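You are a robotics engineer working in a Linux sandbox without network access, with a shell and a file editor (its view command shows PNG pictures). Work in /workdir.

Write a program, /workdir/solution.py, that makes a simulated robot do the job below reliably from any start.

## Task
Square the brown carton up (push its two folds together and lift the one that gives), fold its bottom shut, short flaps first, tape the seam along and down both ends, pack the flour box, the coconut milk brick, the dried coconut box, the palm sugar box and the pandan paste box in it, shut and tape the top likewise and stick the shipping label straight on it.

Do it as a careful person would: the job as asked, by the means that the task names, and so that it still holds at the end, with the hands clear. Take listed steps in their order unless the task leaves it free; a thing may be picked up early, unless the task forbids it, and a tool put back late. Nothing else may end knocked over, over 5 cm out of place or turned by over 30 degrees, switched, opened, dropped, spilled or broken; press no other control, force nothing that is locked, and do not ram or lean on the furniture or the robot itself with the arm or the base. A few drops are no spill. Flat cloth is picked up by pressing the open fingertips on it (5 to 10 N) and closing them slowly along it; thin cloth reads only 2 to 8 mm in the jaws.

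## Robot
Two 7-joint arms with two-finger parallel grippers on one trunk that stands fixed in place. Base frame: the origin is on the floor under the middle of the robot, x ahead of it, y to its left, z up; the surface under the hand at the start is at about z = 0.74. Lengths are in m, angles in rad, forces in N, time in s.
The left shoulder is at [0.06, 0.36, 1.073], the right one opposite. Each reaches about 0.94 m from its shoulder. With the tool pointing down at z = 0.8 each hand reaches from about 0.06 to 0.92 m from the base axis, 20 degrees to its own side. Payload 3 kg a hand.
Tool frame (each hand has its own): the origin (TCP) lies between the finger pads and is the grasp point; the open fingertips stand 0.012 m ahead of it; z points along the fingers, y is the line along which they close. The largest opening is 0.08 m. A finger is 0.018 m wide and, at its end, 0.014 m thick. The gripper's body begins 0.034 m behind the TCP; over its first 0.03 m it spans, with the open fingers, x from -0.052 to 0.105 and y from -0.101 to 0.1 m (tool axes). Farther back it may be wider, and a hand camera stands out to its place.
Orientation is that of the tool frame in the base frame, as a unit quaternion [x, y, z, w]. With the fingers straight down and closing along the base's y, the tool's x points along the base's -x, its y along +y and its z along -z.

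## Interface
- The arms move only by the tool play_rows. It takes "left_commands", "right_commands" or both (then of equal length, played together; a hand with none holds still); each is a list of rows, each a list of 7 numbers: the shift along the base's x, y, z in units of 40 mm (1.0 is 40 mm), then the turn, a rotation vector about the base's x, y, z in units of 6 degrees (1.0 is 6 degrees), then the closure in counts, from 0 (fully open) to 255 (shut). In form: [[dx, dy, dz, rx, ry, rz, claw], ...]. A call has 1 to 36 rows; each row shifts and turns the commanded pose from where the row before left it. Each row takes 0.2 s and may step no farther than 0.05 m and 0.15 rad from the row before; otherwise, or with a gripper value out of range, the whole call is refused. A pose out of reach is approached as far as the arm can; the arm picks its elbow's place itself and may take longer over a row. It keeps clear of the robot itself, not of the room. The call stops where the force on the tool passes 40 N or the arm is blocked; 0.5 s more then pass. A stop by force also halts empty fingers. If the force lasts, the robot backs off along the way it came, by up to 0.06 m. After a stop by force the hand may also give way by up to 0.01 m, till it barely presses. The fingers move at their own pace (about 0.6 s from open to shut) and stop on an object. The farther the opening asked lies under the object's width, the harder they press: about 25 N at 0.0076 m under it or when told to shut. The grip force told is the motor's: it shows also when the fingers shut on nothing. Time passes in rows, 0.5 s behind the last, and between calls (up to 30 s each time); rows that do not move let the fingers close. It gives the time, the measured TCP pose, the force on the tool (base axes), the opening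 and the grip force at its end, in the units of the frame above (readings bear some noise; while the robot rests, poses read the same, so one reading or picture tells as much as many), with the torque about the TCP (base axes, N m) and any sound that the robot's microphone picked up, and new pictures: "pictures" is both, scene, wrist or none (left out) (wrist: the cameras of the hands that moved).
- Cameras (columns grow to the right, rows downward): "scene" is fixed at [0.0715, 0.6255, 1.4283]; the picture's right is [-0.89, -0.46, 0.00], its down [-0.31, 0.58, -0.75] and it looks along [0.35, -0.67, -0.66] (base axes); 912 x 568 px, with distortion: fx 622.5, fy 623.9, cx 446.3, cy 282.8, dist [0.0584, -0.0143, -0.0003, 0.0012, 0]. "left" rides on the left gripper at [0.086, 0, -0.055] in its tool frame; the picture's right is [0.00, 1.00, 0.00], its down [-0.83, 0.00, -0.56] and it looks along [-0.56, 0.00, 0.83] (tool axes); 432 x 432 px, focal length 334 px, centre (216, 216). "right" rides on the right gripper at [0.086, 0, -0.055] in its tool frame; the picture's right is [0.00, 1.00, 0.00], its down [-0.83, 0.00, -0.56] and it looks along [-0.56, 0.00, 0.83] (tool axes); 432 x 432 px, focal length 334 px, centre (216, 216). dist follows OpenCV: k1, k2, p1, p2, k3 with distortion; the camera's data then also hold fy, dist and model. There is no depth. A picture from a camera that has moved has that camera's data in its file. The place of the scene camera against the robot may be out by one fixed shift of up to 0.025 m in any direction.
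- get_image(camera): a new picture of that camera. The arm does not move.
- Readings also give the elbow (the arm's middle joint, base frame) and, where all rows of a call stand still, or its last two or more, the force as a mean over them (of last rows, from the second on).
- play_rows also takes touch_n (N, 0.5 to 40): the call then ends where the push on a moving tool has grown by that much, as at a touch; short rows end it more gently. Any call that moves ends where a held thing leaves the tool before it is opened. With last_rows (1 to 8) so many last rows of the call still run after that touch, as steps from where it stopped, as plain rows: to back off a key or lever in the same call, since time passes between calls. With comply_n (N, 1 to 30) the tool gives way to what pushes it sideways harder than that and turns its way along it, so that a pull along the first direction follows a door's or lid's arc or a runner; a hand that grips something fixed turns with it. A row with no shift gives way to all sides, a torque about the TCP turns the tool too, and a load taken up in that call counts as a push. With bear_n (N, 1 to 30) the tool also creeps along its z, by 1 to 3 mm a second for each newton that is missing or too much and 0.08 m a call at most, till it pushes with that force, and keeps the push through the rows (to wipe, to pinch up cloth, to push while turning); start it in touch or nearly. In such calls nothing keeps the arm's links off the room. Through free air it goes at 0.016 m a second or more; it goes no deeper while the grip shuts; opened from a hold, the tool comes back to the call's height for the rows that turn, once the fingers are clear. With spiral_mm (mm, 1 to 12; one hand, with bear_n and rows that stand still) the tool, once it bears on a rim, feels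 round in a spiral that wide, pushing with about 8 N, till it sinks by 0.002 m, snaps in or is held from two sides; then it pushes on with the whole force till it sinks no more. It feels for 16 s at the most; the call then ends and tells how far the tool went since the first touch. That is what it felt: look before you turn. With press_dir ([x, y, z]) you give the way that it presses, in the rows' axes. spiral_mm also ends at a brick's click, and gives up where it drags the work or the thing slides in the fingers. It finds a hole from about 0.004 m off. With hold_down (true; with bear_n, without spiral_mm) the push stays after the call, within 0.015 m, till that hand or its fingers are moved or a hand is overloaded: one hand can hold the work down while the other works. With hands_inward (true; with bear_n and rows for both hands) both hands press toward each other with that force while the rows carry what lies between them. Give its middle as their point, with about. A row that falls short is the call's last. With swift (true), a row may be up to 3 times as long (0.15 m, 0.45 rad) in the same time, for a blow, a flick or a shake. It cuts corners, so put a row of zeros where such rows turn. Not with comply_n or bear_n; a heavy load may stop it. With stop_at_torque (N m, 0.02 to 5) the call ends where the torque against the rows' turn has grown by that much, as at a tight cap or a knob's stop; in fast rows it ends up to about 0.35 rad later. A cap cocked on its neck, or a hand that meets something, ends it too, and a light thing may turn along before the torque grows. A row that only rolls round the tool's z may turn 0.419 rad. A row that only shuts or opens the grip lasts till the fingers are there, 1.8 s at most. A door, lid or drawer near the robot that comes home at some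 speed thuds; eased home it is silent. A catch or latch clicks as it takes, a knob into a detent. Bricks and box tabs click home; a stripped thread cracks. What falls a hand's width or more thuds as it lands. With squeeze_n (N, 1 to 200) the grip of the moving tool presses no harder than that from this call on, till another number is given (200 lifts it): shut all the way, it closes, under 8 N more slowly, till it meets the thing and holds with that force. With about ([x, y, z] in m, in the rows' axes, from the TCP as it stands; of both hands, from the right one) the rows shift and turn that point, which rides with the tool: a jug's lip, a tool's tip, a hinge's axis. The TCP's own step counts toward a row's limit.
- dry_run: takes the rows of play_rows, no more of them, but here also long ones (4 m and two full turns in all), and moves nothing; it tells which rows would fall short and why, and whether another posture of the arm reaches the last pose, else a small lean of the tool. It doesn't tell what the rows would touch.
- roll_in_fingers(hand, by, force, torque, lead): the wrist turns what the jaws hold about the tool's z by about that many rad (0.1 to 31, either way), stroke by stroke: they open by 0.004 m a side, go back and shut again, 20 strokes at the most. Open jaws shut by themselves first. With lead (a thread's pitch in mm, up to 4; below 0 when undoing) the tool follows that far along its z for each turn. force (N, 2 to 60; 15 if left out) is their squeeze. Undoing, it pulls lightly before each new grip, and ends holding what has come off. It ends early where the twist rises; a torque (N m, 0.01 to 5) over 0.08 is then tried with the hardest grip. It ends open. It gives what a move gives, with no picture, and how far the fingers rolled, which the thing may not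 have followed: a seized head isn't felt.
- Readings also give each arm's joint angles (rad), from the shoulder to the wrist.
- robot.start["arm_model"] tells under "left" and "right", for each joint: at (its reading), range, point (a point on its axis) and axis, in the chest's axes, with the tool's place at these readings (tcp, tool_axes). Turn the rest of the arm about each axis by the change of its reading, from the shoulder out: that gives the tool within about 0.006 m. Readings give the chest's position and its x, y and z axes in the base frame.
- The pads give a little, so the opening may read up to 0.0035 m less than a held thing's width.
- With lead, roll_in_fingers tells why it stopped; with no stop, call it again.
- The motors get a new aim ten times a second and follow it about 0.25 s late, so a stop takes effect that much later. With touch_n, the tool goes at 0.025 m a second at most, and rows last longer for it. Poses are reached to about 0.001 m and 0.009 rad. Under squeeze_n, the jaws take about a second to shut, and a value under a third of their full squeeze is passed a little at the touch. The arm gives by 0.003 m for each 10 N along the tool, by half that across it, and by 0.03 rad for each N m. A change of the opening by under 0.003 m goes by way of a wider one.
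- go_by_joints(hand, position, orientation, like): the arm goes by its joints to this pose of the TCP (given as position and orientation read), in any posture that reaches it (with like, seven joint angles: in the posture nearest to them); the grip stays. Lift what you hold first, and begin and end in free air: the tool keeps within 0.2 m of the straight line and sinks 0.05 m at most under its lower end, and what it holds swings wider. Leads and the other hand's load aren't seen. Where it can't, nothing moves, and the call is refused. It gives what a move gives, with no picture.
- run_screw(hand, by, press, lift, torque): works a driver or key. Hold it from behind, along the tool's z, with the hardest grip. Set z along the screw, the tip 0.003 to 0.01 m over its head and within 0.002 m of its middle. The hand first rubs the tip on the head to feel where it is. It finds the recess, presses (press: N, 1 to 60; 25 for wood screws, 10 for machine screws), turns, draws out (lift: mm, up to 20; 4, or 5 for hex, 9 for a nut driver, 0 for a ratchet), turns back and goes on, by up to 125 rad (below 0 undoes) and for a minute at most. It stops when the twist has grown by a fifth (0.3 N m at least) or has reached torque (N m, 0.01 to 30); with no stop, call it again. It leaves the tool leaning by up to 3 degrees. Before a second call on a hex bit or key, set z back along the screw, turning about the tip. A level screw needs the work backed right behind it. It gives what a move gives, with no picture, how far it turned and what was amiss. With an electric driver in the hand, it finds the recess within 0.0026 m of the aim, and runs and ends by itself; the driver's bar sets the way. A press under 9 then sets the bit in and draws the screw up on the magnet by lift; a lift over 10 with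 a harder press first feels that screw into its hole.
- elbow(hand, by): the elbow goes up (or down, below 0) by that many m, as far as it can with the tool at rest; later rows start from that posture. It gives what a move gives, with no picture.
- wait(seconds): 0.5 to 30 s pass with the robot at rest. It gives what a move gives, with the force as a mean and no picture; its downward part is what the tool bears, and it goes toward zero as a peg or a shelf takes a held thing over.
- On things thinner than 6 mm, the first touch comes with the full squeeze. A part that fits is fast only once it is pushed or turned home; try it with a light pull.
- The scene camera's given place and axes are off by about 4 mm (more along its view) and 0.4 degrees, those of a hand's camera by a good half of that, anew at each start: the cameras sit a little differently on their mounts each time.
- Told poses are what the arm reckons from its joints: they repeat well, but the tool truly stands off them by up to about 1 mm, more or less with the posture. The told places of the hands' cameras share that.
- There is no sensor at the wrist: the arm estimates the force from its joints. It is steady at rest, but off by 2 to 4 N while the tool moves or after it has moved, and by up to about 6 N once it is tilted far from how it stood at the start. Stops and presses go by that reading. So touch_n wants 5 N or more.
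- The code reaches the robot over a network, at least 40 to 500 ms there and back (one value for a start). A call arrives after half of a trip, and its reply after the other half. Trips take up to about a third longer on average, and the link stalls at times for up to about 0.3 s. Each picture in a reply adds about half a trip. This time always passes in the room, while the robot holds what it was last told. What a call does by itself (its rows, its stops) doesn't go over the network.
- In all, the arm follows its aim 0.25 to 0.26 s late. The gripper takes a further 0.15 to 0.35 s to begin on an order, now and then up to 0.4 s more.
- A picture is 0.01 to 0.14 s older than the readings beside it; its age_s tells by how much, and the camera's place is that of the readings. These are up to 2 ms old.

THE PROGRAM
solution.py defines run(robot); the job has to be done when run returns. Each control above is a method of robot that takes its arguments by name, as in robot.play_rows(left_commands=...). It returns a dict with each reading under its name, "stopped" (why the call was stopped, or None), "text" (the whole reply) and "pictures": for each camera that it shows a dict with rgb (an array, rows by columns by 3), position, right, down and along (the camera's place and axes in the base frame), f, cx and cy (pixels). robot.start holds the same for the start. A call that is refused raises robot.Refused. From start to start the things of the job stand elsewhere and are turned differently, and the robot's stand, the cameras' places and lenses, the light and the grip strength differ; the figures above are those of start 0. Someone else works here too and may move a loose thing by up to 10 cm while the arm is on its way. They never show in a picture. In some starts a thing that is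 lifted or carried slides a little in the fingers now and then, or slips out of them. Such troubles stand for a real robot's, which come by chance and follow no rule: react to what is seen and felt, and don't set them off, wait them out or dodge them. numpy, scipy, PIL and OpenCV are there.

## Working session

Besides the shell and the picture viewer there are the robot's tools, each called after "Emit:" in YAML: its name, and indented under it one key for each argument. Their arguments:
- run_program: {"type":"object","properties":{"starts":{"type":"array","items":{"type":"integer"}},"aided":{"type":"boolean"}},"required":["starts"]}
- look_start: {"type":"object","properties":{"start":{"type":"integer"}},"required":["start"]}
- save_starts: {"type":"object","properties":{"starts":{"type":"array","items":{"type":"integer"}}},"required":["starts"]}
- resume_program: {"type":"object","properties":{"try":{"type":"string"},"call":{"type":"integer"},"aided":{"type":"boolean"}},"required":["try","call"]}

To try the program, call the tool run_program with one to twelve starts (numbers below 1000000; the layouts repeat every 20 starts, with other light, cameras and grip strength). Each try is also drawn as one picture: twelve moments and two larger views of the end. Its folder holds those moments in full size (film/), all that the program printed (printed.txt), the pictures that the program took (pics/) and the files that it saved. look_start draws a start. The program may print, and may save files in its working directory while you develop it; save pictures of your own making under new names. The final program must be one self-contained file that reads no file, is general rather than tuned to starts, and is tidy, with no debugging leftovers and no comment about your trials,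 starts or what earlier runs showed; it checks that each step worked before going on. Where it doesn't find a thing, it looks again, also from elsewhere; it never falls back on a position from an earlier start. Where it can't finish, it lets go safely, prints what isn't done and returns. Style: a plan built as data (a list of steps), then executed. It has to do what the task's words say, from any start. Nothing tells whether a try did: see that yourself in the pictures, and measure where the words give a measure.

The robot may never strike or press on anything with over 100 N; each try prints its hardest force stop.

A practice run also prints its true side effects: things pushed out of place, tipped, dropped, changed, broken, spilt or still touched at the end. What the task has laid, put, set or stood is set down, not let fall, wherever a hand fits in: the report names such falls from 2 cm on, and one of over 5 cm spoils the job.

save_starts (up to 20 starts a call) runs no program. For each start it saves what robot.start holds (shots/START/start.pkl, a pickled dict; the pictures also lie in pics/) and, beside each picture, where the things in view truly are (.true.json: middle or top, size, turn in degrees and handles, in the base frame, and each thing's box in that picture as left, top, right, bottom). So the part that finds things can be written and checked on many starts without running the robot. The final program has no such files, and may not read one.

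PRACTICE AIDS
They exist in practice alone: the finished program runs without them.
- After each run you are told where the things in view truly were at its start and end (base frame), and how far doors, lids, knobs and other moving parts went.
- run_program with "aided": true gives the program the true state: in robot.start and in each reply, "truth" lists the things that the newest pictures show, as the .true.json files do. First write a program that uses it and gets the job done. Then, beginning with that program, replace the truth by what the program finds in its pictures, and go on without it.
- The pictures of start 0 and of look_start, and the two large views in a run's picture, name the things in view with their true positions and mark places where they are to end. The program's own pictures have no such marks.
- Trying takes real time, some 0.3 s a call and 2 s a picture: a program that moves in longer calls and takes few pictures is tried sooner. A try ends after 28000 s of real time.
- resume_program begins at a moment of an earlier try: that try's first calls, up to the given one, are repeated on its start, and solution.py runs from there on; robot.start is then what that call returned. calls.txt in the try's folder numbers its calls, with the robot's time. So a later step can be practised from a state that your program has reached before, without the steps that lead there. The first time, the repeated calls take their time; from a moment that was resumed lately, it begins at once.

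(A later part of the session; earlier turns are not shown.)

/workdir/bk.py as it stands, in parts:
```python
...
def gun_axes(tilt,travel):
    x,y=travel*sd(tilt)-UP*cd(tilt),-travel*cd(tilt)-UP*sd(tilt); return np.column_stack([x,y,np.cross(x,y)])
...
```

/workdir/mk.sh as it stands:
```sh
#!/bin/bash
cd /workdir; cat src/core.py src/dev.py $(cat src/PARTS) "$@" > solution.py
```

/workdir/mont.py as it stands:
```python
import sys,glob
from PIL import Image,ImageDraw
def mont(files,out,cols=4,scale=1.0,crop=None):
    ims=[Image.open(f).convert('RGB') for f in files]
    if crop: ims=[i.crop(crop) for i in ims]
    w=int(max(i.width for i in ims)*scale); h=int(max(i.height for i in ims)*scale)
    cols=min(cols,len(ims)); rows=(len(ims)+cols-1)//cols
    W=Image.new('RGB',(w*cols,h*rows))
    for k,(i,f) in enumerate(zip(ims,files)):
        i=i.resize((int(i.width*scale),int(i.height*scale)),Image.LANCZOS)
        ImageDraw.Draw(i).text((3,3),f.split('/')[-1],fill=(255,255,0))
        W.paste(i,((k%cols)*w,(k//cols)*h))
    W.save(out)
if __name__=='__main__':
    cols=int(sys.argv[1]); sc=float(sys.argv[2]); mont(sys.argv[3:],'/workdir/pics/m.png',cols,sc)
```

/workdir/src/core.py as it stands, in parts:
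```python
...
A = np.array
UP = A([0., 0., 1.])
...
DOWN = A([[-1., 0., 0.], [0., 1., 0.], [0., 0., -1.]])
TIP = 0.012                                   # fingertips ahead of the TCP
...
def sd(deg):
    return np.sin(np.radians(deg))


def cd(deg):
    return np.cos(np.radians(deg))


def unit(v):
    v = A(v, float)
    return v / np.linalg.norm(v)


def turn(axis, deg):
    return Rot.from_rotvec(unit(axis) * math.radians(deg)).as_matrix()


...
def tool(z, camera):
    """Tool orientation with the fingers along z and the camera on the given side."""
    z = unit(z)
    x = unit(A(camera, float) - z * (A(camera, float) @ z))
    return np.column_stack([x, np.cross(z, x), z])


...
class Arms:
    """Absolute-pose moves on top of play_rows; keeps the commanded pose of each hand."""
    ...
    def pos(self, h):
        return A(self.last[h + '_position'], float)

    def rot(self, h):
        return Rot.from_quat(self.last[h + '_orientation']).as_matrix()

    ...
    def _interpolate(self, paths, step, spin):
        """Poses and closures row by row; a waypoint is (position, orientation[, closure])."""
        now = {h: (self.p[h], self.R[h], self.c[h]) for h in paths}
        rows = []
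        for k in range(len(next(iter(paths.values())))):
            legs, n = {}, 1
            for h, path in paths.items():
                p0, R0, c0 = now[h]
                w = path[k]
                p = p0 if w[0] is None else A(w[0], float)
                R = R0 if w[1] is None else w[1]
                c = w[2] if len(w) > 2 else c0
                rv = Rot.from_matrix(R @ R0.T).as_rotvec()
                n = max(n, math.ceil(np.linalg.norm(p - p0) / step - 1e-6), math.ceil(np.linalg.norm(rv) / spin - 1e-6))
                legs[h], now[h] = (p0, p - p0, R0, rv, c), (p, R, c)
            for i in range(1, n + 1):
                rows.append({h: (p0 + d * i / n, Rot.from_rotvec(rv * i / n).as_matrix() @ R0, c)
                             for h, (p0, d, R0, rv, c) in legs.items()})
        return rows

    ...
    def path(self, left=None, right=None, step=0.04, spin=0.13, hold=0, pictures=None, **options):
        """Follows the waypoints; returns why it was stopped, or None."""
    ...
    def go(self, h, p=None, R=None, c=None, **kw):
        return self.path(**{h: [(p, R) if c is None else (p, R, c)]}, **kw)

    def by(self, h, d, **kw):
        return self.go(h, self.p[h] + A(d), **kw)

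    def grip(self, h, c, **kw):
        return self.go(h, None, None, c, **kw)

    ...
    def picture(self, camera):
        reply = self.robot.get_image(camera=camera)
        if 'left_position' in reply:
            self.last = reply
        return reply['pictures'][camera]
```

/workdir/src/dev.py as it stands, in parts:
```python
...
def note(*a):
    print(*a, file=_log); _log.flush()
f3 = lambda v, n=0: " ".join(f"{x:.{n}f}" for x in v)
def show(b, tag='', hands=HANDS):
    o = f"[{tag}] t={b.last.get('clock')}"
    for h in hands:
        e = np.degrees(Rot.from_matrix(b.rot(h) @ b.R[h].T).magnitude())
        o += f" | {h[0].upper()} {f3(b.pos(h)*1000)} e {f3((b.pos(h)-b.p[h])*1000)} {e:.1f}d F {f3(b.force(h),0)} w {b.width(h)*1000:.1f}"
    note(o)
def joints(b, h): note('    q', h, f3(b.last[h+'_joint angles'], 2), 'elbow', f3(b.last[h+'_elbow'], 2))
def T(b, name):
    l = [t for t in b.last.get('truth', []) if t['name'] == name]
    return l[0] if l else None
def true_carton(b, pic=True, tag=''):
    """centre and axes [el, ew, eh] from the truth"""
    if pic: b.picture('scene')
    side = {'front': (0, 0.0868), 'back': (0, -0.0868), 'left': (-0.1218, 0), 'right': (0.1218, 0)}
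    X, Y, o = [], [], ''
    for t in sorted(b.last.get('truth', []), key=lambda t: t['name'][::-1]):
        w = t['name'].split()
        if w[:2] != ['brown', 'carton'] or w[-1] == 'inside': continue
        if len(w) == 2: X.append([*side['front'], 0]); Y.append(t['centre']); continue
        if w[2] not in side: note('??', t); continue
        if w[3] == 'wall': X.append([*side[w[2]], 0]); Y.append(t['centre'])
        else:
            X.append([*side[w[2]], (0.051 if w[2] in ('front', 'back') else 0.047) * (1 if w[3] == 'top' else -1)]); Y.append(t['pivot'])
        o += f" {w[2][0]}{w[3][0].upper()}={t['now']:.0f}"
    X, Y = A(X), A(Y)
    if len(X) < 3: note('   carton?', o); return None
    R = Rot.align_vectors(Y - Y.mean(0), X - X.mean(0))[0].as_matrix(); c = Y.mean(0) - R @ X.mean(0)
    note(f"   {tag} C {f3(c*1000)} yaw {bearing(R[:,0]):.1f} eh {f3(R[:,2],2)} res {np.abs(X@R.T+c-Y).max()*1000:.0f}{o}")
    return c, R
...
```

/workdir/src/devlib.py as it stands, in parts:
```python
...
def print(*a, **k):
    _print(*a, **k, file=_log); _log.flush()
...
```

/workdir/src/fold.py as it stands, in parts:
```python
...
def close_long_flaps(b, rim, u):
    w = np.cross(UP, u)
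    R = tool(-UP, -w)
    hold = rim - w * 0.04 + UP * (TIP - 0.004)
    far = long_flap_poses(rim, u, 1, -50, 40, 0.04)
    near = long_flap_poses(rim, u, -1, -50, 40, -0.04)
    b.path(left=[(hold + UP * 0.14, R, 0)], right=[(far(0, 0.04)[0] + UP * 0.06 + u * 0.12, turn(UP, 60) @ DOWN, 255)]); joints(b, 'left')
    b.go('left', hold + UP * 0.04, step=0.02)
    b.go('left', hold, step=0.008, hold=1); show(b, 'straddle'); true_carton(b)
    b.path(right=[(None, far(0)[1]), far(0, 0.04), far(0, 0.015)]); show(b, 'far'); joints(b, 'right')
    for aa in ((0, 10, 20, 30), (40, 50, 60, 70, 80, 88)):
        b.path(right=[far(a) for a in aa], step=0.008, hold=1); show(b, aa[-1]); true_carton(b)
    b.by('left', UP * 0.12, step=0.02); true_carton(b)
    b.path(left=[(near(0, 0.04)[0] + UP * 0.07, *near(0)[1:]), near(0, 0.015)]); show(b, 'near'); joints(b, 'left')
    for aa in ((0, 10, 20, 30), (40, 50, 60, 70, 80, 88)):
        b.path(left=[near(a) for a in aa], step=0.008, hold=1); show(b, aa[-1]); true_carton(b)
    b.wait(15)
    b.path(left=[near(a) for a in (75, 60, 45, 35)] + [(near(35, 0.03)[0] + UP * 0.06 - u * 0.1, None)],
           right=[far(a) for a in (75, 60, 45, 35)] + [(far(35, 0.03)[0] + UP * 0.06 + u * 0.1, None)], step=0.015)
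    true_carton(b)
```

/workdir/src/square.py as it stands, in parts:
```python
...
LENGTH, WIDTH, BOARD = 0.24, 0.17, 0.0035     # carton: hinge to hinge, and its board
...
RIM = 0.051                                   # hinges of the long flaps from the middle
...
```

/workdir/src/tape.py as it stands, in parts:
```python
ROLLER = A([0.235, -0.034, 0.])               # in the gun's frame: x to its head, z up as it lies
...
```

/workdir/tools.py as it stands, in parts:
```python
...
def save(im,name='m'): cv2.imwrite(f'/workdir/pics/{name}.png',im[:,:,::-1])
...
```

Emit:
run_program:
  starts: [3]
  aided: true

```text
start 3: the program crashed; ended at 0 s after 0 calls; force stops 0; side effects: none; picture: runs/034_start3/film.png
truly, at the start (base frame, m): brown carton middle [0.433, -0.05, 0.742], turned -90.0 degrees; flour box middle [0.314, 0.239, 0.76], turned -96.0 degrees; brown carton inside top [0.388, -0.05, 0.828], turned -90.0 degrees; coconut milk brick middle [0.622, 0.135, 0.758], turned 12.0 degrees; dried coconut box middle [0.621, -0.005, 0.759], turned -92.0 degrees; palm sugar box middle [0.613, -0.292, 0.757], turned 107.0 degrees; pandan paste box middle [0.458, 0.262, 0.757], turned -138.0 degrees; shipping label middle [0.553, 0.24, 0.815], turned -90.0 degrees; carton leaflet middle [0.782, -0.135, 0.873], turned -90.0 degrees; brown carton back top flap middle [0.527, -0.22, 0.752], turned to 0.0 degrees (shut 90.0, open 0.0); label feeder middle [0.579, 0.24, 0.777], turned -90.0 degrees; brown carton back wall middle [0.433, -0.22, 0.752], turned to 178.0 degrees (shut 90.0, open 0.0); brown carton front top flap middle [0.527, -0.05, 0.742], turned to 0.0 degrees (shut 90.0, open 0.0); wooden pusher middle [0.453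, 0.375, 0.781], turned -90.0 degrees; brown carton left top flap middle [0.523, -0.015, 0.749], turned to 0.0 degrees (shut 90.0, open 0.0); red tape gun middle [0.462, -0.476, 0.769], turned 10.0 degrees
truly, at the end (base frame, m): brown carton middle [0.433, -0.05, 0.742], turned -90.0 degrees; flour box middle [0.314, 0.239, 0.76], turned -96.0 degrees; brown carton inside top [0.388, -0.05, 0.828], turned -90.0 degrees; coconut milk brick middle [0.622, 0.135, 0.758], turned 12.0 degrees; dried coconut box middle [0.621, -0.005, 0.759], turned -92.0 degrees; palm sugar box middle [0.613, -0.292, 0.757], turned 107.0 degrees; pandan paste box middle [0.458, 0.262, 0.757], turned -138.0 degrees; shipping label middle [0.553, 0.24, 0.815], turned -90.0 degrees; carton leaflet middle [0.782, -0.135, 0.873], turned -90.0 degrees; brown carton back top flap middle [0.527, -0.22, 0.752], turned to 0.0 degrees (shut 90.0, open 0.0); label feeder middle [0.579, 0.24, 0.777], turned -90.0 degrees; brown carton back wall middle [0.433, -0.22, 0.752], turned to 178.0 degrees (shut 90.0, open 0.0); brown carton front top flap middle [0.527, -0.05, 0.742], turned to 0.0 degrees (shut 90.0, open 0.0); wooden pusher middle [0.453, 0.375, 0.781], turned -90.0 degrees; brown carton left top flap middle [0.523, -0.015, 0.749], turned to 0.0 degrees (shut 90.0, open 0.0); red tape gun middle [0.462, -0.476, 0.769], turned 10.0 degrees
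truly, parts that move: brown carton back top flap turns from 90 (shut) to 0 (open) degrees: 0 at the start, 0 to 0 on the way, 0 at the end; brown carton back wall turns from 90 (shut) to 0 (open) degrees: 178 at the start, 178 to 178 on the way, 178 at the end; brown carton front top flap turns from 90 (shut) to 0 (open) degrees: 0 at the start, 0 to 0 on the way, 0 at the end; brown carton left top flap turns from 90 (shut) to 0 (open) degrees: 0 at the start, 0 to 0 on the way, 0 at the end
Traceback (most recent call last):
  File "solution.py", line 383, in run
    b.path(left=[(A([0.5, 0.0, 1.05]), R), (p, R)], right=[(A([0.45, -0.5, 1.0]), DOWN)], pictures='wrist')
    ~~~~~~^^^^^^^^^^^^^^^^^^^^^^^^^^^^^^^^^^^^^^^^^^^^^^^^^^^^^^^^^^^^^^^^^^^^^^^^^^^^^^^^^^^^^^^^^^^^^^^^^
  File "solution.py", line 128, in path
    rows = self._interpolate(paths, step, spin)
  File "solution.py", line 102, in _interpolate
    w = path[k]
        ~~~~^^^
IndexError: list index out of range
```

```bash
cd /workdir; ./lg; R=$(ls -d runs/* | tail -1); python3 mont.py 5 0.8 $(ls $R/pics/*left.png | tail -10 | awk 'NR%2==0')
```

```text
    b.path(left=[(A([0.5, 0.0, 1.05]), R), (p, R)], right=[(A([0.45, -0.5, 1.0]), DOWN)], pictures='wrist')
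    ~~~~~~^^^^^^^^^^^^^^^^^^^^^^^^^^^^^^^^^^^^^^^^^^^^^^^^^^^^^^^^^^^^^^^^^^^^^^^^^^^^^^^^^^^^^^^^^^^^^^^^^
  File "solution.py", line 128, in path
    rows = self._interpolate(paths, step, spin)
  File "solution.py", line 102, in _interpolate
    w = path[k]
        ~~~~^^^
IndexError: list index out of rangeTraceback (most recent call last):
  File "/workdir/mont.py", line 15, in <module>
    cols=int(sys.argv[1]); sc=float(sys.argv[2]); mont(sys.argv[3:],'/workdir/pics/m.png',cols,sc)
                                                  ~~~~^^^^^^^^^^^^^^^^^^^^^^^^^^^^^^^^^^^^^^^^^^^^
  File "/workdir/mont.py", line 6, in mont
    w=int(max(i.width for i in ims)*scale); h=int(max(i.height for i in ims)*scale)
          ~~~^^^^^^^^^^^^^^^^^^^^^^
ValueError: max() iterable argument is empty
```

View /workdir/pics/m.png

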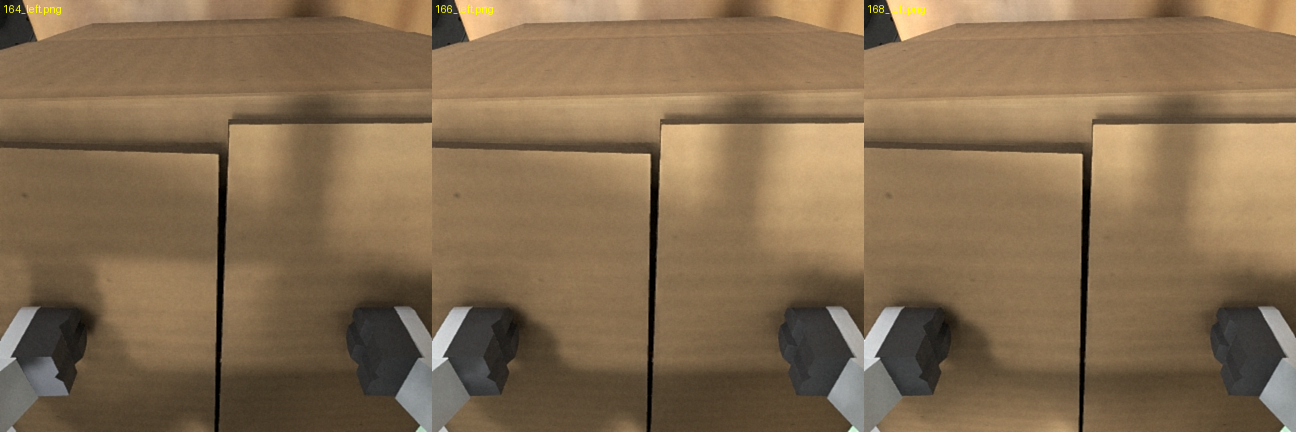

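```bash
cd /workdir; python3 - <<'E'
s=open('src/core.py').read()
s=s.replace("for k in range(len(next(iter(paths.values())))):","for k in range(max(map(len, paths.values()))):").replace("w = path[k]\n","w = path[min(k, len(path) - 1)]\n")
open('src/core.py','w').write(s)
E
./mk.sh exp/g4.py
```

```text
(no output)
```

Emit:
run_program:
  starts: [3]
  aided: true

```text
start 3: the program crashed; ended at 6 s after 2 calls; force stops 0; side effects: kit carton left top is still touched; picture: runs/035_start3/film.png
truly, at the start (base frame, m): brown carton middle [0.433, -0.05, 0.742], turned -90.0 degrees; flour box middle [0.314, 0.239, 0.76], turned -96.0 degrees; brown carton inside top [0.388, -0.05, 0.828], turned -90.0 degrees; coconut milk brick middle [0.622, 0.135, 0.758], turned 12.0 degrees; dried coconut box middle [0.621, -0.005, 0.759], turned -92.0 degrees; palm sugar box middle [0.613, -0.292, 0.757], turned 107.0 degrees; pandan paste box middle [0.458, 0.262, 0.757], turned -138.0 degrees; shipping label middle [0.553, 0.24, 0.815], turned -90.0 degrees; carton leaflet middle [0.782, -0.135, 0.873], turned -90.0 degrees; brown carton back top flap middle [0.527, -0.22, 0.752], turned to 0.0 degrees (shut 90.0, open 0.0); label feeder middle [0.579, 0.24, 0.777], turned -90.0 degrees; brown carton back wall middle [0.433, -0.22, 0.752], turned to 178.0 degrees (shut 90.0, open 0.0); brown carton front top flap middle [0.527, -0.05, 0.742], turned to 0.0 degrees (shut 90.0, open 0.0); wooden pusher middle [0.453, 0.375, 0.781], turned -90.0 degrees; brown carton left top flap middle [0.523, -0.015, 0.749], turned to 0.0 degrees (shut 90.0, open 0.0); red tape gun middle [0.462, -0.476, 0.769], turned 10.0 degrees
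truly, at the end (base frame, m): brown carton middle [0.434, -0.054, 0.742], turned -90.0 degrees; flour box middle [0.314, 0.239, 0.76], turned -96.0 degrees; brown carton inside top [0.39, -0.054, 0.829], turned -90.0 degrees; dried coconut box middle [0.621, -0.005, 0.759], turned -92.0 degrees; palm sugar box middle [0.613, -0.292, 0.757], turned 107.0 degrees; brown carton back top flap middle [0.527, -0.224, 0.752], turned to 0.0 degrees (shut 90.0, open 0.0); brown carton back wall middle [0.434, -0.224, 0.752], turned to 178.0 degrees (shut 90.0, open 0.0); brown carton right top flap middle [0.523, -0.259, 0.745], turned to 0.1 degrees (shut 90.0, open 0.0); brown carton right wall middle [0.434, -0.259, 0.745], turned to 2.0 degrees (shut 90.0, open 0.0); brown carton left top flap middle [0.524, -0.019, 0.748], turned to 0.2 degrees (shut 90.0, open 0.0); brown carton left wall middle [0.434, -0.019, 0.749], turned to 2.0 degrees (shut 90.0, open 0.0); brown carton back bottom flap middle [0.34, -0.223, 0.752], turned to 0.0 degrees (shut 90.0, open 0.0); red tape gun middle [0.462, -0.476, 0.769], turned 10.0 degrees; brown carton right bottom flap middle [0.344, -0.259, 0.745], turned to -0.0 degrees (shut 90.0, open 0.0); brown carton front bottom flap middle [0.34, -0.054, 0.742], turned to 0.0 degrees (shut 90.0, open 0.0); brown carton left bottom flap middle [0.344, -0.018, 0.749], turned to 0.0 degrees (shut 90.0, open 0.0)
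truly, parts that move: brown carton back top flap turns from 90 (shut) to 0 (open) degrees: 0 at the start, 0 to 0 on the way, 0 at the end; brown carton back wall turns from 90 (shut) to 0 (open) degrees: 178 at the start, 178 to 178 on the way, 178 at the end; brown carton front top flap turns from 90 (shut) to 0 (open) degrees: 0 at the start, 0 to 0 on the way, 0 at the end; brown carton left top flap turns from 90 (shut) to 0 (open) degrees: 0 at the start, 0 to 0.2 on the way, 0.2 at the end; brown carton right top flap turns from 90 (shut) to 0 (open) degrees: 0.1 at the start, 0.1 to 0.1 on the way, 0.1 at the end; brown carton right wall turns from 90 (shut) to 0 (open) degrees: 2 at the start, 2 to 2 on the way, 2 at the end; brown carton left wall turns from 90 (shut) to 0 (open) degrees: 2 at the start, 2 to 2 on the way, 2 at the end; brown carton back bottom flap turns from 90 (shut) to 0 (open) degrees: 0 at the start, 0 to 0 on the way, 0 at the end
Traceback (most recent call last):
  File "solution.py", line 385, in run
    b.picture('left'); g = T(b, 'red tape gun'); note(g['handles'], g['yaw'], g['tilt'])
                                                      ~^^^^^^^^^^^
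TypeError: 'NoneType' object is not subscriptable
```

```bash
cd /workdir; ./lg; R=$(ls -d runs/* | tail -1); python3 mont.py 5 0.8 $(ls $R/pics/*left.png | tail -10 | awk 'NR%2==0')
```

```text
STOPPED stopped in row 26 (left hand): the arm was blocked (hand on something outside)
  File "<frozen runpy>", line 203, in _run_module_as_main
  File "<frozen runpy>", line 88, in _run_code
  File "solution.py", line 385, in run
    b.picture('left'); g = T(b, 'red tape gun'); note(g['handles'], g['yaw'], g['tilt'])
                                                      ~^^^^^^^^^^^
TypeError: 'NoneType' object is not subscriptable
```

```bash
cd /workdir; python3 - <<'E'
s=open('exp/g4.py').read()
s=s.replace("b.path(left=[(A([0.5, 0.0, 1.05]), R), (p, R)], right","b.path(right").replace("b.picture('left')","b.picture('scene')")
open('exp/g4.py','w').write(s)
E
./mk.sh exp/g4.py
```

```text
(no output)
```

Emit:
run_program:
  starts: [3]
  aided: true

```text
start 3: the program ran to its end; ended at 74 s after 47 calls; force stops 2, the hardest at 40 N; side effects: none; picture: runs/036_start3/film.png
truly, at the start (base frame, m): brown carton middle [0.433, -0.05, 0.742], turned -90.0 degrees; flour box middle [0.314, 0.239, 0.76], turned -96.0 degrees; brown carton inside top [0.388, -0.05, 0.828], turned -90.0 degrees; coconut milk brick middle [0.622, 0.135, 0.758], turned 12.0 degrees; dried coconut box middle [0.621, -0.005, 0.759], turned -92.0 degrees; palm sugar box middle [0.613, -0.292, 0.757], turned 107.0 degrees; pandan paste box middle [0.458, 0.262, 0.757], turned -138.0 degrees; shipping label middle [0.553, 0.24, 0.815], turned -90.0 degrees; carton leaflet middle [0.782, -0.135, 0.873], turned -90.0 degrees; brown carton back top flap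 middle [0.527, -0.22, 0.752], turned to 0.0 degrees (shut 90.0, open 0.0); label feeder middle [0.579, 0.24, 0.777], turned -90.0 degrees; brown carton back wall middle [0.433, -0.22, 0.752], turned to 178.0 degrees (shut 90.0, open 0.0); brown carton front top flap middle [0.527, -0.05, 0.742], turned to 0.0 degrees (shut 90.0, open 0.0); wooden pusher middle [0.453, 0.375, 0.781], turned -90.0 degrees; brown carton left top flap middle [0.523, -0.015, 0.749], turned to 0.0 degrees (shut 90.0, open 0.0); red tape gun middle [0.462, -0.476, 0.769], turned 10.0 degrees
truly, at the end (base frame, m): brown carton middle [0.433, -0.05, 0.742], turned -90.0 degrees; flour box middle [0.314, 0.239, 0.76], turned -96.0 degrees; brown carton inside top [0.388, -0.05, 0.828], turned -90.0 degrees; coconut milk brick middle [0.622, 0.135, 0.758], turned 12.0 degrees; dried coconut box middle [0.621, -0.005, 0.759], turned -92.0 degrees; palm sugar box middle [0.613, -0.292, 0.757], turned 107.0 degrees; pandan paste box middle [0.458, 0.262, 0.757], turned -138.0 degrees; shipping label middle [0.553, 0.24, 0.815], turned -90.0 degrees; red tape gun middle [0.488, -0.603, 0.77], turned 40.0 degrees; red checked napkin middle [0.473, -0.705, 0.755], its own corners [[0.464, -0.643, 0.754], [0.55, -0.673, 0.741], [0.532, -0.788, 0.742], [0.384, -0.736, 0.741]], 23% lying open; label feeder middle [0.579, 0.24, 0.777], turned -90.0 degrees; wooden pusher middle [0.453, 0.375, 0.781], turned -90.0 degrees; crank handle middle [0.34, 0.426, 0.753], turned 0.0 degrees; brown carton left top flap middle [0.523, -0.015, 0.749], turned to 0.0 degrees (shut 90.0, open 0.0); brown carton left wall middle [0.433, -0.015, 0.749], turned to 2.0 degrees (shut 90.0, open 0.0); brown carton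 front top flap middle [0.527, -0.05, 0.742], turned to 0.0 degrees (shut 90.0, open 0.0)
truly, parts that move: brown carton back top flap turns from 90 (shut) to 0 (open) degrees: 0 at the start, 0 to 0 on the way, 0 at the end; brown carton back wall turns from 90 (shut) to 0 (open) degrees: 178 at the start, 178 to 178 on the way, 178 at the end; brown carton front top flap turns from 90 (shut) to 0 (open) degrees: 0 at the start, 0 to 0 on the way, 0 at the end; brown carton left top flap turns from 90 (shut) to 0 (open) degrees: 0 at the start, 0 to 0 on the way, 0 at the end; brown carton right wall turns from 90 (shut) to 0 (open) degrees: 2 at the start, 2 to 2 on the way, 2 at the end; brown carton right top flap turns from 90 (shut) to 0 (open) degrees: -0 at the start, -0 to -0 on the way, -0 at the end; brown carton right bottom flap turns from 90 (shut) to 0 (open) degrees: -0 at the start, -0 to -0 on the way, -0 at the end; brown carton back bottom flap turns from 90 (shut) to 0 (open) degrees: 0 at the start, 0 to 0 on the way, 0 at the end
```

```bash
cd /workdir; ./lg
```

```text
[[0.373, -0.509, 0.769]] 10.0 0
[gun] t=6.9 | R 422 -500 769 e 0 1 -0 0.2d F 1 0 -0 w 21.9
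STOPPED stopped in row 8 (right hand): the held thing left the tool
(0, -1, 0.05, 0) handle -4 -5 -130 centre 89 10 -130 tilt 0 moment [-0.12, 0.09, -0.05] 26.0
STOPPED stopped in row 10 (right hand): the force on the tool passed its limit at 40 N (the readings are from after the stop)
STOPPED stopped in row 1 (right hand): the force on the tool passed its limit at 40 N (the readings are from after the stop)
[[0.372, -0.517, 0.769]] 12.0 0
[gun] t=17.8 | R 421 -507 759 e -0 -0 -0 0.3d F 2 2 -0 w 21.9
(0, -1, 0.05, -0.01) handle 0 0 1 centre 94 17 0 tilt 0 moment [-0.35, 0.3, -0.16] 32.9
STOPPED stopped in row 13 (right hand): the held thing left the tool
[[0.387, -0.608, 0.769]] 31.0 0
[gun] t=31.4 | R 429 -582 768 e -1 -0 -1 0.7d F 1 2 3 w 22.0
STOPPED stopped in row 9 (right hand): the held thing left the tool
(20, -1, 0.05, 0) handle -6 -37 -130 centre 85 -9 -130 tilt 0 moment [0.02, 0.22, 0.02] 22.7
[[0.439, -0.687, 0.769]] 55.0 0
SHORT ['right hand out of reach, approached as far as the arm can: row 19 (row 19: joint 7 at its end (1 is at the shoulder); short by 0.003 m and 0.105 rad)']
[gun] t=50.8 | R 467 -646 768 e -1 -0 -1 0.2d F 3 -3 1 w 23.0
(0, 1, 0.05, 0) handle 10 10 19 centre 93 9 -26 tilt 29 moment [-0.15, 0.06, -0.09] 32.9
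[[0.428, -0.676, 0.772]] 40.0 4
SHORT ['right hand out of reach, approached as far as the arm can: row 2 (row 2: joint 2, 7 at its end (1 is at the shoulder); short by 0.012 m and 0.105 rad)']
SHORT ['right hand out of reach, approached as far as the arm can: row 5 (row 5: joint 2, 7 at its end (1 is at the shoulder); short by 0.01 m and 0.017 rad)']
[gun] t=64.3 | R 468 -642 820 e 0 0 0 0.2d F -0 1 0 w 0.0
(25, 1, 0.05, 0) handle 0 0 -130 centre 93 17 -132 tilt 4 moment [-0.23, 0.16, -0.04] 25.0
```

```bash
cd /workdir; cat runs/036_start3/calls.txt | head -24 | tr '\n' ';'; python3 - <<'E'
from PIL import Image
import glob
fs=sorted(glob.glob('runs/036_start3/pics/*scene.png'))[1:9]
print(fs)
W=Image.new('RGB',(4*400,2*300))
for i,f in enumerate(fs):
    W.paste(Image.open(f).crop((560,0,880,240)).resize((400,300)),(i%4*400,i//4*300))
W.save('pics/m.png')
E
```

```text
1 2.4 s play_rows;2 2.4 s get_image;3 4.0 s play_rows;4 5.5 s play_rows;5 6.9 s play_rows;6 8.8 s play_rows;7 8.9 s get_image;8 11.3 s play_rows;9 12.3 s play_rows;10 13.7 s play_rows;11 13.7 s get_image;12 14.9 s play_rows;13 16.5 s play_rows;14 17.8 s play_rows;15 20.8 s play_rows;16 20.8 s get_image;17 24.0 s play_rows;18 25.3 s play_rows;19 26.8 s play_rows;20 26.9 s get_image;21 28.3 s play_rows;22 29.9 s play_rows;23 31.4 s play_rows;24 33.6 s play_rows;['runs/036_start3/pics/002_scene.png', 'runs/036_start3/pics/008_scene.png', 'runs/036_start3/pics/012_scene.png', 'runs/036_start3/pics/018_scene.png', 'runs/036_start3/pics/023_scene.png', 'runs/036_start3/pics/029_scene.png', 'runs/036_start3/pics/034_scene.png', 'runs/036_start3/pics/042_scene.png']
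```

View /workdir/pics/m.png

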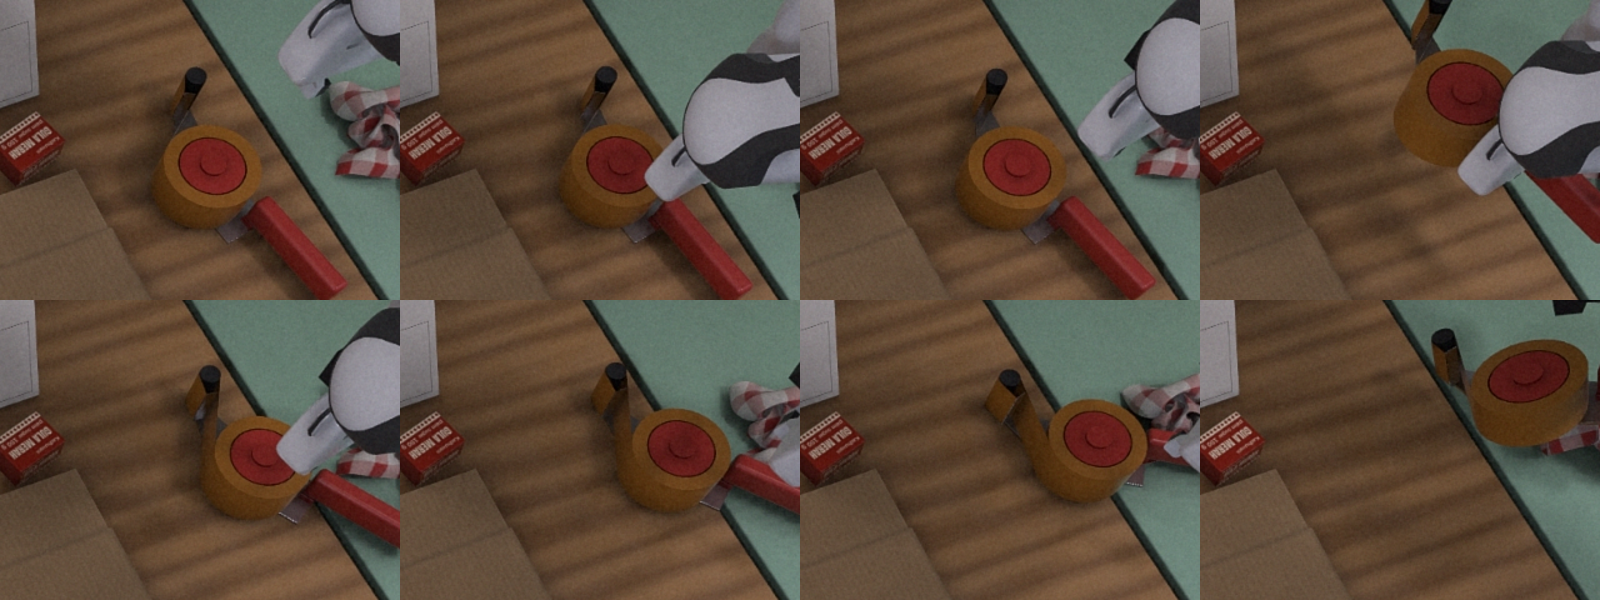

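```bash
cd /workdir; cat > exp/g5.py <<'E'
def run(robot):
    b = Arms(robot)
    def txt(): return [l for l in b.last['text'].split('\n') if 'sound' in l or 'heard' in l or 'thud' in l]
    b.path(right=[(A([0.45, -0.5, 1.0]), DOWN)], pictures='wrist')
    for pitch, cam, px, pz in ((0, -1, 0.05, 0), (0, -1, 0.04, 0), (0, -1, 0.04, 0), (20, -1, 0.04, 0)):
        b.picture('scene'); g = T(b, 'red tape gun'); note(g['handles'], g['yaw'], g['tilt'])
        hp = A(g['handles'][0]); G = turn(UP, g['yaw']); pg = A([px, 0, pz]); Rg = tool([sd(pitch), 0, -cd(pitch)], [cam, 0, 0])
        b.go('right', hp + G @ pg + UP * 0.1, G @ Rg); b.go('right', hp + G @ pg, step=0.02); b.grip('right', 255)
        why = b.by('right', UP * 0.13, step=0.02, hold=5); show(b, 'lift', ['right']); note(txt()); b.picture('scene'); g = T(b, 'red tape gun')
        note((pitch, cam, px, pz), 'handle', f3(G.T @ (A(g['handles'][0]) - hp - UP * 0.13) * 1000), 'centre', f3(G.T @ (A(g['centre']) - hp - UP * 0.13) * 1000), 'tilt', g['tilt'], 'moment', b.last['right_moment'], b.last['right_finger_force'])
        if not why: b.by('right', -UP * 0.13, step=0.01, hold=2); show(b, 'down', ['right']); note(txt())
        b.grip('right', 0); b.by('right', UP * 0.15)
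E
./mk.sh exp/g5.py; cat > lgs <<'E'
#!/bin/bash
for R in $(ls -d /workdir/runs/* | tail -$1); do echo "== $R"; cat $R/log.txt | cut -c1-${2:-200}; tail -3 $R/printed.txt; done
E
chmod +x lgs
```

```text
(no output)
```

Emit:
run_program:
  starts: [3,1]
  aided: true

```text
start 3: the program ran to its end; ended at 59 s after 37 calls; force stops 0; side effects: none; picture: runs/037_start3/film.png
truly, at the start (base frame, m): brown carton middle [0.433, -0.05, 0.742], turned -90.0 degrees; flour box middle [0.314, 0.239, 0.76], turned -96.0 degrees; brown carton inside top [0.388, -0.05, 0.828], turned -90.0 degrees; coconut milk brick middle [0.622, 0.135, 0.758], turned 12.0 degrees; dried coconut box middle [0.621, -0.005, 0.759], turned -92.0 degrees; palm sugar box middle [0.613, -0.292, 0.757], turned 107.0 degrees; pandan paste box middle [0.458, 0.262, 0.757], turned -138.0 degrees; shipping label middle [0.553, 0.24, 0.815], turned -90.0 degrees; carton leaflet middle [0.782, -0.135, 0.873], turned -90.0 degrees; brown carton back top flap middle [0.527, -0.22, 0.752], turned to 0.0 degrees (shut 90.0, open 0.0); label feeder middle [0.579, 0.24, 0.777], turned -90.0 degrees; brown carton back wall middle [0.433, -0.22, 0.752], turned to 178.0 degrees (shut 90.0, open 0.0); brown carton front top flap middle [0.527, -0.05, 0.742], turned to 0.0 degrees (shut 90.0, open 0.0); wooden pusher middle [0.453, 0.375, 0.781], turned -90.0 degrees; brown carton left top flap middle [0.523, -0.015, 0.749], turned to 0.0 degrees (shut 90.0, open 0.0); red tape gun middle [0.462, -0.476, 0.769], turned 10.0 degrees
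truly, at the end (base frame, m): brown carton middle [0.433, -0.05, 0.742], turned -90.0 degrees; flour box middle [0.314, 0.239, 0.76], turned -96.0 degrees; brown carton inside top [0.388, -0.05, 0.828], turned -90.0 degrees; coconut milk brick middle [0.622, 0.135, 0.758], turned 12.0 degrees; dried coconut box middle [0.621, -0.005, 0.759], turned -92.0 degrees; palm sugar box middle [0.613, -0.292, 0.757], turned 107.0 degrees; pandan paste box middle [0.458, 0.262, 0.757], turned -138.0 degrees; shipping label middle [0.553, 0.24, 0.815], turned -90.0 degrees; red tape gun middle [0.463, -0.476, 0.769], turned 10.0 degrees; red checked napkin middle [0.455, -0.714, 0.763], its own corners [[0.455, -0.619, 0.741], [0.555, -0.677, 0.741], [0.485, -0.764, 0.744], [0.365, -0.698, 0.741]], 19% lying open; label feeder middle [0.579, 0.24, 0.777], turned -90.0 degrees; brown carton right wall middle [0.433, -0.255, 0.745], turned to 2.0 degrees (shut 90.0, open 0.0); brown carton right top flap middle [0.523, -0.255, 0.745], turned to -0.0 degrees (shut 90.0, open 0.0); brown carton back wall middle [0.433, -0.22, 0.752], turned to 178.0 degrees (shut 90.0, open 0.0); wooden pusher middle [0.453, 0.375, 0.781], turned -90.0 degrees; brown carton back bottom flap middle [0.339, -0.22, 0.752], turned to 0.0 degrees (shut 90.0, open 0.0)
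truly, parts that move: brown carton back top flap turns from 90 (shut) to 0 (open) degrees: 0 at the start, 0 to 0 on the way, 0 at the end; brown carton back wall turns from 90 (shut) to 0 (open) degrees: 178 at the start, 178 to 178 on the way, 178 at the end; brown carton front top flap turns from 90 (shut) to 0 (open) degrees: 0 at the start, 0 to 0 on the way, 0 at the end; brown carton left top flap turns from 90 (shut) to 0 (open) degrees: 0 at the start, 0 to 0 on the way, 0 at the end; brown carton right wall turns from 90 (shut) to 0 (open) degrees: 2 at the start, 2 to 2 on the way, 2 at the end; brown carton right top flap turns from 90 (shut) to 0 (open) degrees: -0 at the start, -0 to -0 on the way, -0 at the end; brown carton right bottom flap turns from 90 (shut) to 0 (open) degrees: -0 at the start, -0 to -0 on the way, -0 at the end; brown carton back bottom flap turns from 90 (shut) to 0 (open) degrees: 0 at the start, 0 to 0 on the way, 0 at the end

start 1: the program ran to its end; ended at 68 s after 37 calls; force stops 0; side effects: none; picture: runs/037_start1/film.png
truly, at the start (base frame, m): brown carton middle [0.393, -0.028, 0.742], turned -77.0 degrees; flour box middle [0.439, 0.188, 0.76], turned 25.0 degrees; brown carton inside top [0.349, -0.037, 0.828], turned -77.0 degrees; coconut milk brick middle [0.408, 0.327, 0.758], turned -126.0 degrees; dried coconut box middle [0.617, -0.024, 0.759], turned -64.0 degrees; palm sugar box middle [0.624, -0.247, 0.757], turned 1.0 degrees; pandan paste box middle [0.576, 0.156, 0.757], turned 167.0 degrees; shipping label middle [0.62, 0.295, 0.815], turned -74.0 degrees; label feeder middle [0.645, 0.302, 0.777], turned -74.0 degrees; brown carton back wall middle [0.431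, -0.193, 0.752], turned to 178.0 degrees (shut 90.0, open 0.0); brown carton back top flap middle [0.522, -0.172, 0.752], turned to 0.0 degrees (shut 90.0, open 0.0); brown carton back bottom flap middle [0.339, -0.214, 0.752], turned to 0.0 degrees (shut 90.0, open 0.0); red tape gun middle [0.457, -0.384, 0.769], turned 11.0 degrees; wooden pusher middle [0.453, 0.425, 0.781], turned -90.0 degrees; brown carton front top flap middle [0.484, -0.007, 0.742], turned to 0.0 degrees (shut 90.0, open 0.0); brown carton left top flap middle [0.473, 0.027, 0.749], turned to 0.0 degrees (shut 90.0, open 0.0)
truly, at the end (base frame, m): brown carton middle [0.393, -0.028, 0.742], turned -77.0 degrees; flour box middle [0.439, 0.188, 0.76], turned 25.0 degrees; brown carton inside top [0.349, -0.037, 0.828], turned -77.0 degrees; coconut milk brick middle [0.408, 0.327, 0.758], turned -126.0 degrees; dried coconut box middle [0.617, -0.024, 0.759], turned -64.0 degrees; palm sugar box middle [0.624, -0.247, 0.757], turned 1.0 degrees; pandan paste box middle [0.576, 0.156, 0.757], turned 167.0 degrees; shipping label middle [0.62, 0.295, 0.815], turned -74.0 degrees; red tape gun middle [0.457, -0.385, 0.769], turned 11.0 degrees; brown carton right bottom flap middle [0.351, -0.247, 0.745], turned to -0.0 degrees (shut 90.0, open 0.0); brown carton right wall middle [0.438, -0.228, 0.745], turned to 2.0 degrees (shut 90.0, open 0.0); brown carton back bottom flap middle [0.339, -0.214, 0.752], turned to 0.0 degrees (shut 90.0, open 0.0); brown carton back wall middle [0.431, -0.193, 0.752], turned to 178.0 degrees (shut 90.0, open 0.0); label feeder middle [0.645, 0.302, 0.777], turned -74.0 degrees; red checked napkin middle [0.455, -0.664, 0.763], its own corners [[0.455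, -0.569, 0.741], [0.555, -0.627, 0.741], [0.485, -0.714, 0.744], [0.365, -0.648, 0.741]], 19% lying open; brown carton back top flap middle [0.522, -0.172, 0.752], turned to 0.0 degrees (shut 90.0, open 0.0)
truly, parts that move: brown carton back wall turns from 90 (shut) to 0 (open) degrees: 178 at the start, 178 to 178 on the way, 178 at the end; brown carton back top flap turns from 90 (shut) to 0 (open) degrees: 0 at the start, 0 to 0 on the way, 0 at the end; brown carton back bottom flap turns from 90 (shut) to 0 (open) degrees: 0 at the start, 0 to 0 on the way, 0 at the end; brown carton front top flap turns from 90 (shut) to 0 (open) degrees: 0 at the start, 0 to 0 on the way, 0 at the end; brown carton left top flap turns from 90 (shut) to 0 (open) degrees: 0 at the start, 0 to 0 on the way, 0 at the end; brown carton right wall turns from 90 (shut) to 0 (open) degrees: 2 at the start, 2 to 2 on the way, 2 at the end; brown carton right top flap turns from 90 (shut) to 0 (open) degrees: -0 at the start, -0 to -0 on the way, -0 at the end; brown carton right bottom flap turns from 90 (shut) to 0 (open) degrees: -0 at the start, -0 to -0 on the way, -0 at the end
```

```bash
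cd /workdir; ./lgs 2
```

```text
== /workdir/runs/037_start1
[[0.368, -0.419, 0.769]] 11.0 0
[lift] t=11.0 | R 416 -410 900 e -1 -1 0 0.3d F 1 0 -5 w 21.8
[]
(0, -1, 0.05, 0) handle -1 -1 0 centre 93 17 0 tilt 0 moment [-0.09, 0.4, 0.04] 29.8
[down] t=15.0 | R 417 -410 770 e -0 -0 1 0.4d F 1 -1 -4 w 21.8
[]
[[0.368, -0.42, 0.769]] 11.0 0
[lift] t=26.5 | R 407 -413 900 e -0 -1 1 0.3d F -0 -2 -5 w 21.8
[]
(0, -1, 0.04, 0) handle -0 -1 0 centre 93 17 0 tilt 0 moment [-0.01, 0.18, 0.14] 30.1
[down] t=30.6 | R 407 -412 770 e -0 -0 1 0.4d F 0 -0 -3 w 21.8
[]
[[0.368, -0.42, 0.769]] 11.0 0
[lift] t=41.5 | R 407 -413 900 e -0 -1 1 0.4d F 0 0 -4 w 21.8
[]
(0, -1, 0.04, 0) handle -0 -1 0 centre 93 17 0 tilt 0 moment [-0.11, 0.37, 0.23] 30.2
[down] t=45.5 | R 407 -413 770 e -0 -1 1 0.3d F 0 -1 -4 w 21.8
[]
[[0.368, -0.42, 0.769]] 11.0 0
[lift] t=59.4 | R 407 -413 900 e -0 -0 1 0.3d F -0 -0 -4 w 21.8
[]
(20, -1, 0.04, 0) handle 0 0 1 centre 94 17 1 tilt 0 moment [-0.15, 0.31, 0.11] 30.5
[down] t=63.4 | R 407 -413 771 e -0 -0 2 0.2d F 0 -1 -4 w 21.8
[]
== /workdir/runs/037_start3
[[0.373, -0.509, 0.769]] 10.0 0
[lift] t=9.8 | R 422 -501 899 e 0 -0 0 0.3d F 1 0 -3 w 21.9
[]
(0, -1, 0.05, 0) handle 0 0 1 centre 93 17 0 tilt 0 moment [-0.1, 0.39, -0.12] 33.0
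[down] t=13.5 | R 422 -501 769 e -0 -0 -0 0.2d F 3 1 -4 w 21.9
[]
[[0.373, -0.509, 0.769]] 10.0 0
[lift] t=23.8 | R 413 -502 900 e 0 -0 1 0.2d F 1 0 -6 w 21.9
[]
(0, -1, 0.04, 0) handle 0 0 1 centre 93 17 0 tilt 0 moment [-0.25, 0.37, -0.03] 33.5
[down] t=27.4 | R 412 -502 769 e -0 -0 0 0.1d F 0 2 -4 w 21.9
[]
[[0.373, -0.509, 0.769]] 10.0 0
[lift] t=37.2 | R 412 -503 899 e -0 -1 0 0.2d F 1 -1 -5 w 21.9
[]
(0, -1, 0.04, 0) handle -1 -1 0 centre 92 17 0 tilt 0 moment [-0.06, 0.52, -0.07] 33.3
[down] t=40.9 | R 412 -503 769 e -0 -1 0 0.3d F -0 1 -5 w 21.9
[]
[[0.373, -0.509, 0.769]] 10.0 0
[lift] t=51.9 | R 413 -502 899 e 1 -0 -0 0.3d F 1 1 -3 w 21.9
[]
(20, -1, 0.04, 0) handle 1 -0 -1 centre 94 17 -1 tilt 0 moment [-0.29, 0.49, -0.07] 32.9
[down] t=55.5 | R 412 -503 770 e 0 -1 1 0.2d F 1 1 -3 w 21.9
[]
```

```bash
cd /workdir
cat > exp/t1.py <<'E'
def run(robot):
    b = Arms(robot)
    c, R = true_carton(b); u = unit(R[:, 0] * [1, 1, 0]); t = -u; w = np.cross(UP, u)
    top = c + UP * (RIM + BOARD)
    hp = A([0.558, -0.5118, 0.769]); G = turn(UP, 12.3); pg = A([0.045, 0, 0.0]); Rg = tool([sd(24), 0, -cd(24)], [-1, 0, 0])
    b.go('right', hp + G @ pg + UP * 0.1, G @ Rg); b.go('right', hp + G @ pg, step=0.02); b.grip('right', 255); show(b, 'gun')
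    b.by('right', UP * 0.36, step=0.03, pictures='both')
    def gun():
        g = T(b, 'red tape gun')
        if g: note('   gun in hand', f3(Rg @ b.rot('right').T @ (A(g['centre']) - b.pos('right')) * 1000 + pg * 1000))
    gun()
    def pose(s, h, tilt):
        Gn = gun_axes(tilt, t); q = top + t * s + UP * h
        return q - Gn @ ROLLER + Gn @ pg, Gn @ Rg
    e = -0.1235 - 0.012
    b.go('right', A([0.58, -0.6, 1.2]), tool([sd(40), 0, -cd(40)], [0, -1, 0]))
    b.go('right', *pose(e - 0.06, 0.03, 15))
    b.go('left', top + t * 0.06 + UP * (TIP + 0.004), step=0.008)
    b.by('left', -UP * 0.007, step=0.002, hold=3); show(b, 'hold'); true_carton(b); gun()
    b.go('right', *pose(e - 0.01, -0.02, 20), hold=3); show(b, 'wall'); joints(b, 'right')
    b.go('right', *pose(e + 0.012, -0.02, 20), step=0.003, hold=4); show(b, 'press')
    for a in (0, 20, 45, 70, 90):
        b.go('right', *pose(-0.1235 - 0.012 * cd(a) + 0.011 * cd(a), 0.012 * sd(a) - 0.003 * sd(a), 20), step=0.003, hold=2); show(b, a)
    b.go('right', *pose(-0.04, 0.009, 20), step=0.005, hold=2, pictures='both'); show(b, 'top'); joints(b, 'right'); true_carton(b, False); gun()
    b.by('left', UP * 0.1, step=0.01, pictures='both'); show(b, 'left up'); true_carton(b, False)
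E
./mk.sh exp/t1.py
```

```text
(no output)
```

Emit:
resume_program:
  try: "runs/030_start4"
  call: 107
  aided: true

```text
start 4: the program ran to its end; ended at 430 s after 19 calls; force stops 0; side effects: kit gun is still touched; picture: runs/038_start4/film.png
truly, at the start (base frame, m): brown carton middle [0.518, -0.103, 0.742], turned -90.0 degrees; flour box middle [0.556, 0.106, 0.76], turned 20.0 degrees; brown carton inside top [0.473, -0.103, 0.828], turned -90.0 degrees; coconut milk brick middle [0.492, 0.274, 0.758], turned -14.0 degrees; dried coconut box middle [0.75, 0.028, 0.759], turned -112.0 degrees; palm sugar box middle [0.741, -0.165, 0.757], turned 2.0 degrees; pandan paste box middle [0.663, 0.21, 0.757], turned -151.0 degrees; shipping label middle [0.79, 0.185, 0.815], turned -59.0 degrees; wooden pusher middle [0.603, 0.325, 0.781], turned -90.0 degrees; brown carton back top flap middle [0.612, -0.273, 0.752], turned to 0.0 degrees (shut 90.0, open 0.0); brown carton front top flap middle [0.612, -0.103, 0.742], turned to 0.0 degrees (shut 90.0, open 0.0); brown carton back wall middle [0.518, -0.273, 0.752], turned to 178.0 degrees (shut 90.0, open 0.0); brown carton left top flap middle [0.608, -0.068, 0.749], turned to 0.0 degrees (shut 90.0, open 0.0); crank handle middle [0.49, 0.376, 0.753], turned 0.0 degrees; carton leaflet middle [0.932, -0.185, 0.873], turned -90.0 degrees; brown carton left wall middle [0.518, -0.068, 0.749], turned to 2.0 degrees (shut 90.0, open 0.0)
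truly, at the end (base frame, m): brown carton middle [0.426, -0.175, 0.876], turned -97.0 degrees; flour box middle [0.582, 0.085, 0.76], turned 44.0 degrees; brown carton inside top [0.512, -0.186, 0.921], turned -97.0 degrees; coconut milk brick middle [0.492, 0.274, 0.758], turned -14.0 degrees; dried coconut box middle [0.75, 0.028, 0.759], turned -112.0 degrees; palm sugar box middle [0.741, -0.165, 0.757], turned 2.0 degrees; pandan paste box middle [0.663, 0.21, 0.757], turned -151.0 degrees; shipping label middle [0.79, 0.185, 0.815], turned -59.0 degrees; red tape gun middle [0.49, -0.398, 1.053], turned 85.0 degrees; brown carton back bottom flap middle [0.565, -0.188, 0.954], turned to 51.0 degrees (shut 90.0, open 0.0); brown carton front bottom flap middle [0.459, -0.18, 0.954], turned to 51.2 degrees (shut 90.0, open 0.0); brown carton left bottom flap middle [0.523, -0.106, 0.924], turned to 88.8 degrees (shut 90.0, open 0.0); brown carton left wall middle [0.528, -0.063, 0.876], turned to 91.7 degrees (shut 90.0, open 0.0); brown carton right bottom flap middle [0.501, -0.262, 0.924], turned to 88.8 degrees (shut 90.0, open 0.0); brown carton back wall middle [0.599, -0.192, 0.876], turned to 88.3 degrees (shut 90.0, open 0.0); brown carton right wall middle [0.497, -0.305, 0.876], turned to 91.7 degrees (shut 90.0, open 0.0)
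truly, parts that move: brown carton back top flap turns from 90 (shut) to 0 (open) degrees: 0 at the start, 0 to 0 on the way, 0 at the end; brown carton front top flap turns from 90 (shut) to 0 (open) degrees: 0 at the start, 0 to 0 on the way, 0 at the end; brown carton back wall turns from 90 (shut) to 0 (open) degrees: 178 at the start, 88 to 178 on the way, 88.3 at the end; brown carton left top flap turns from 90 (shut) to 0 (open) degrees: 0 at the start, 0 to 0 on the way, -0 at the end; brown carton left wall turns from 90 (shut) to 0 (open) degrees: 2 at the start, 2 to 92 on the way, 91.7 at the end; brown carton front bottom flap turns from 90 (shut) to 0 (open) degrees: 49.4 at the start, 49.4 to 87.2 on the way, 51.2 at the end; brown carton left bottom flap turns from 90 (shut) to 0 (open) degrees: 88.7 at the start, 88.7 to 89.7 on the way, 88.8 at the end; brown carton back bottom flap turns from 90 (shut) to 0 (open) degrees: 44.3 at the start, 44.3 to 86.9 on the way, 51 at the end
```

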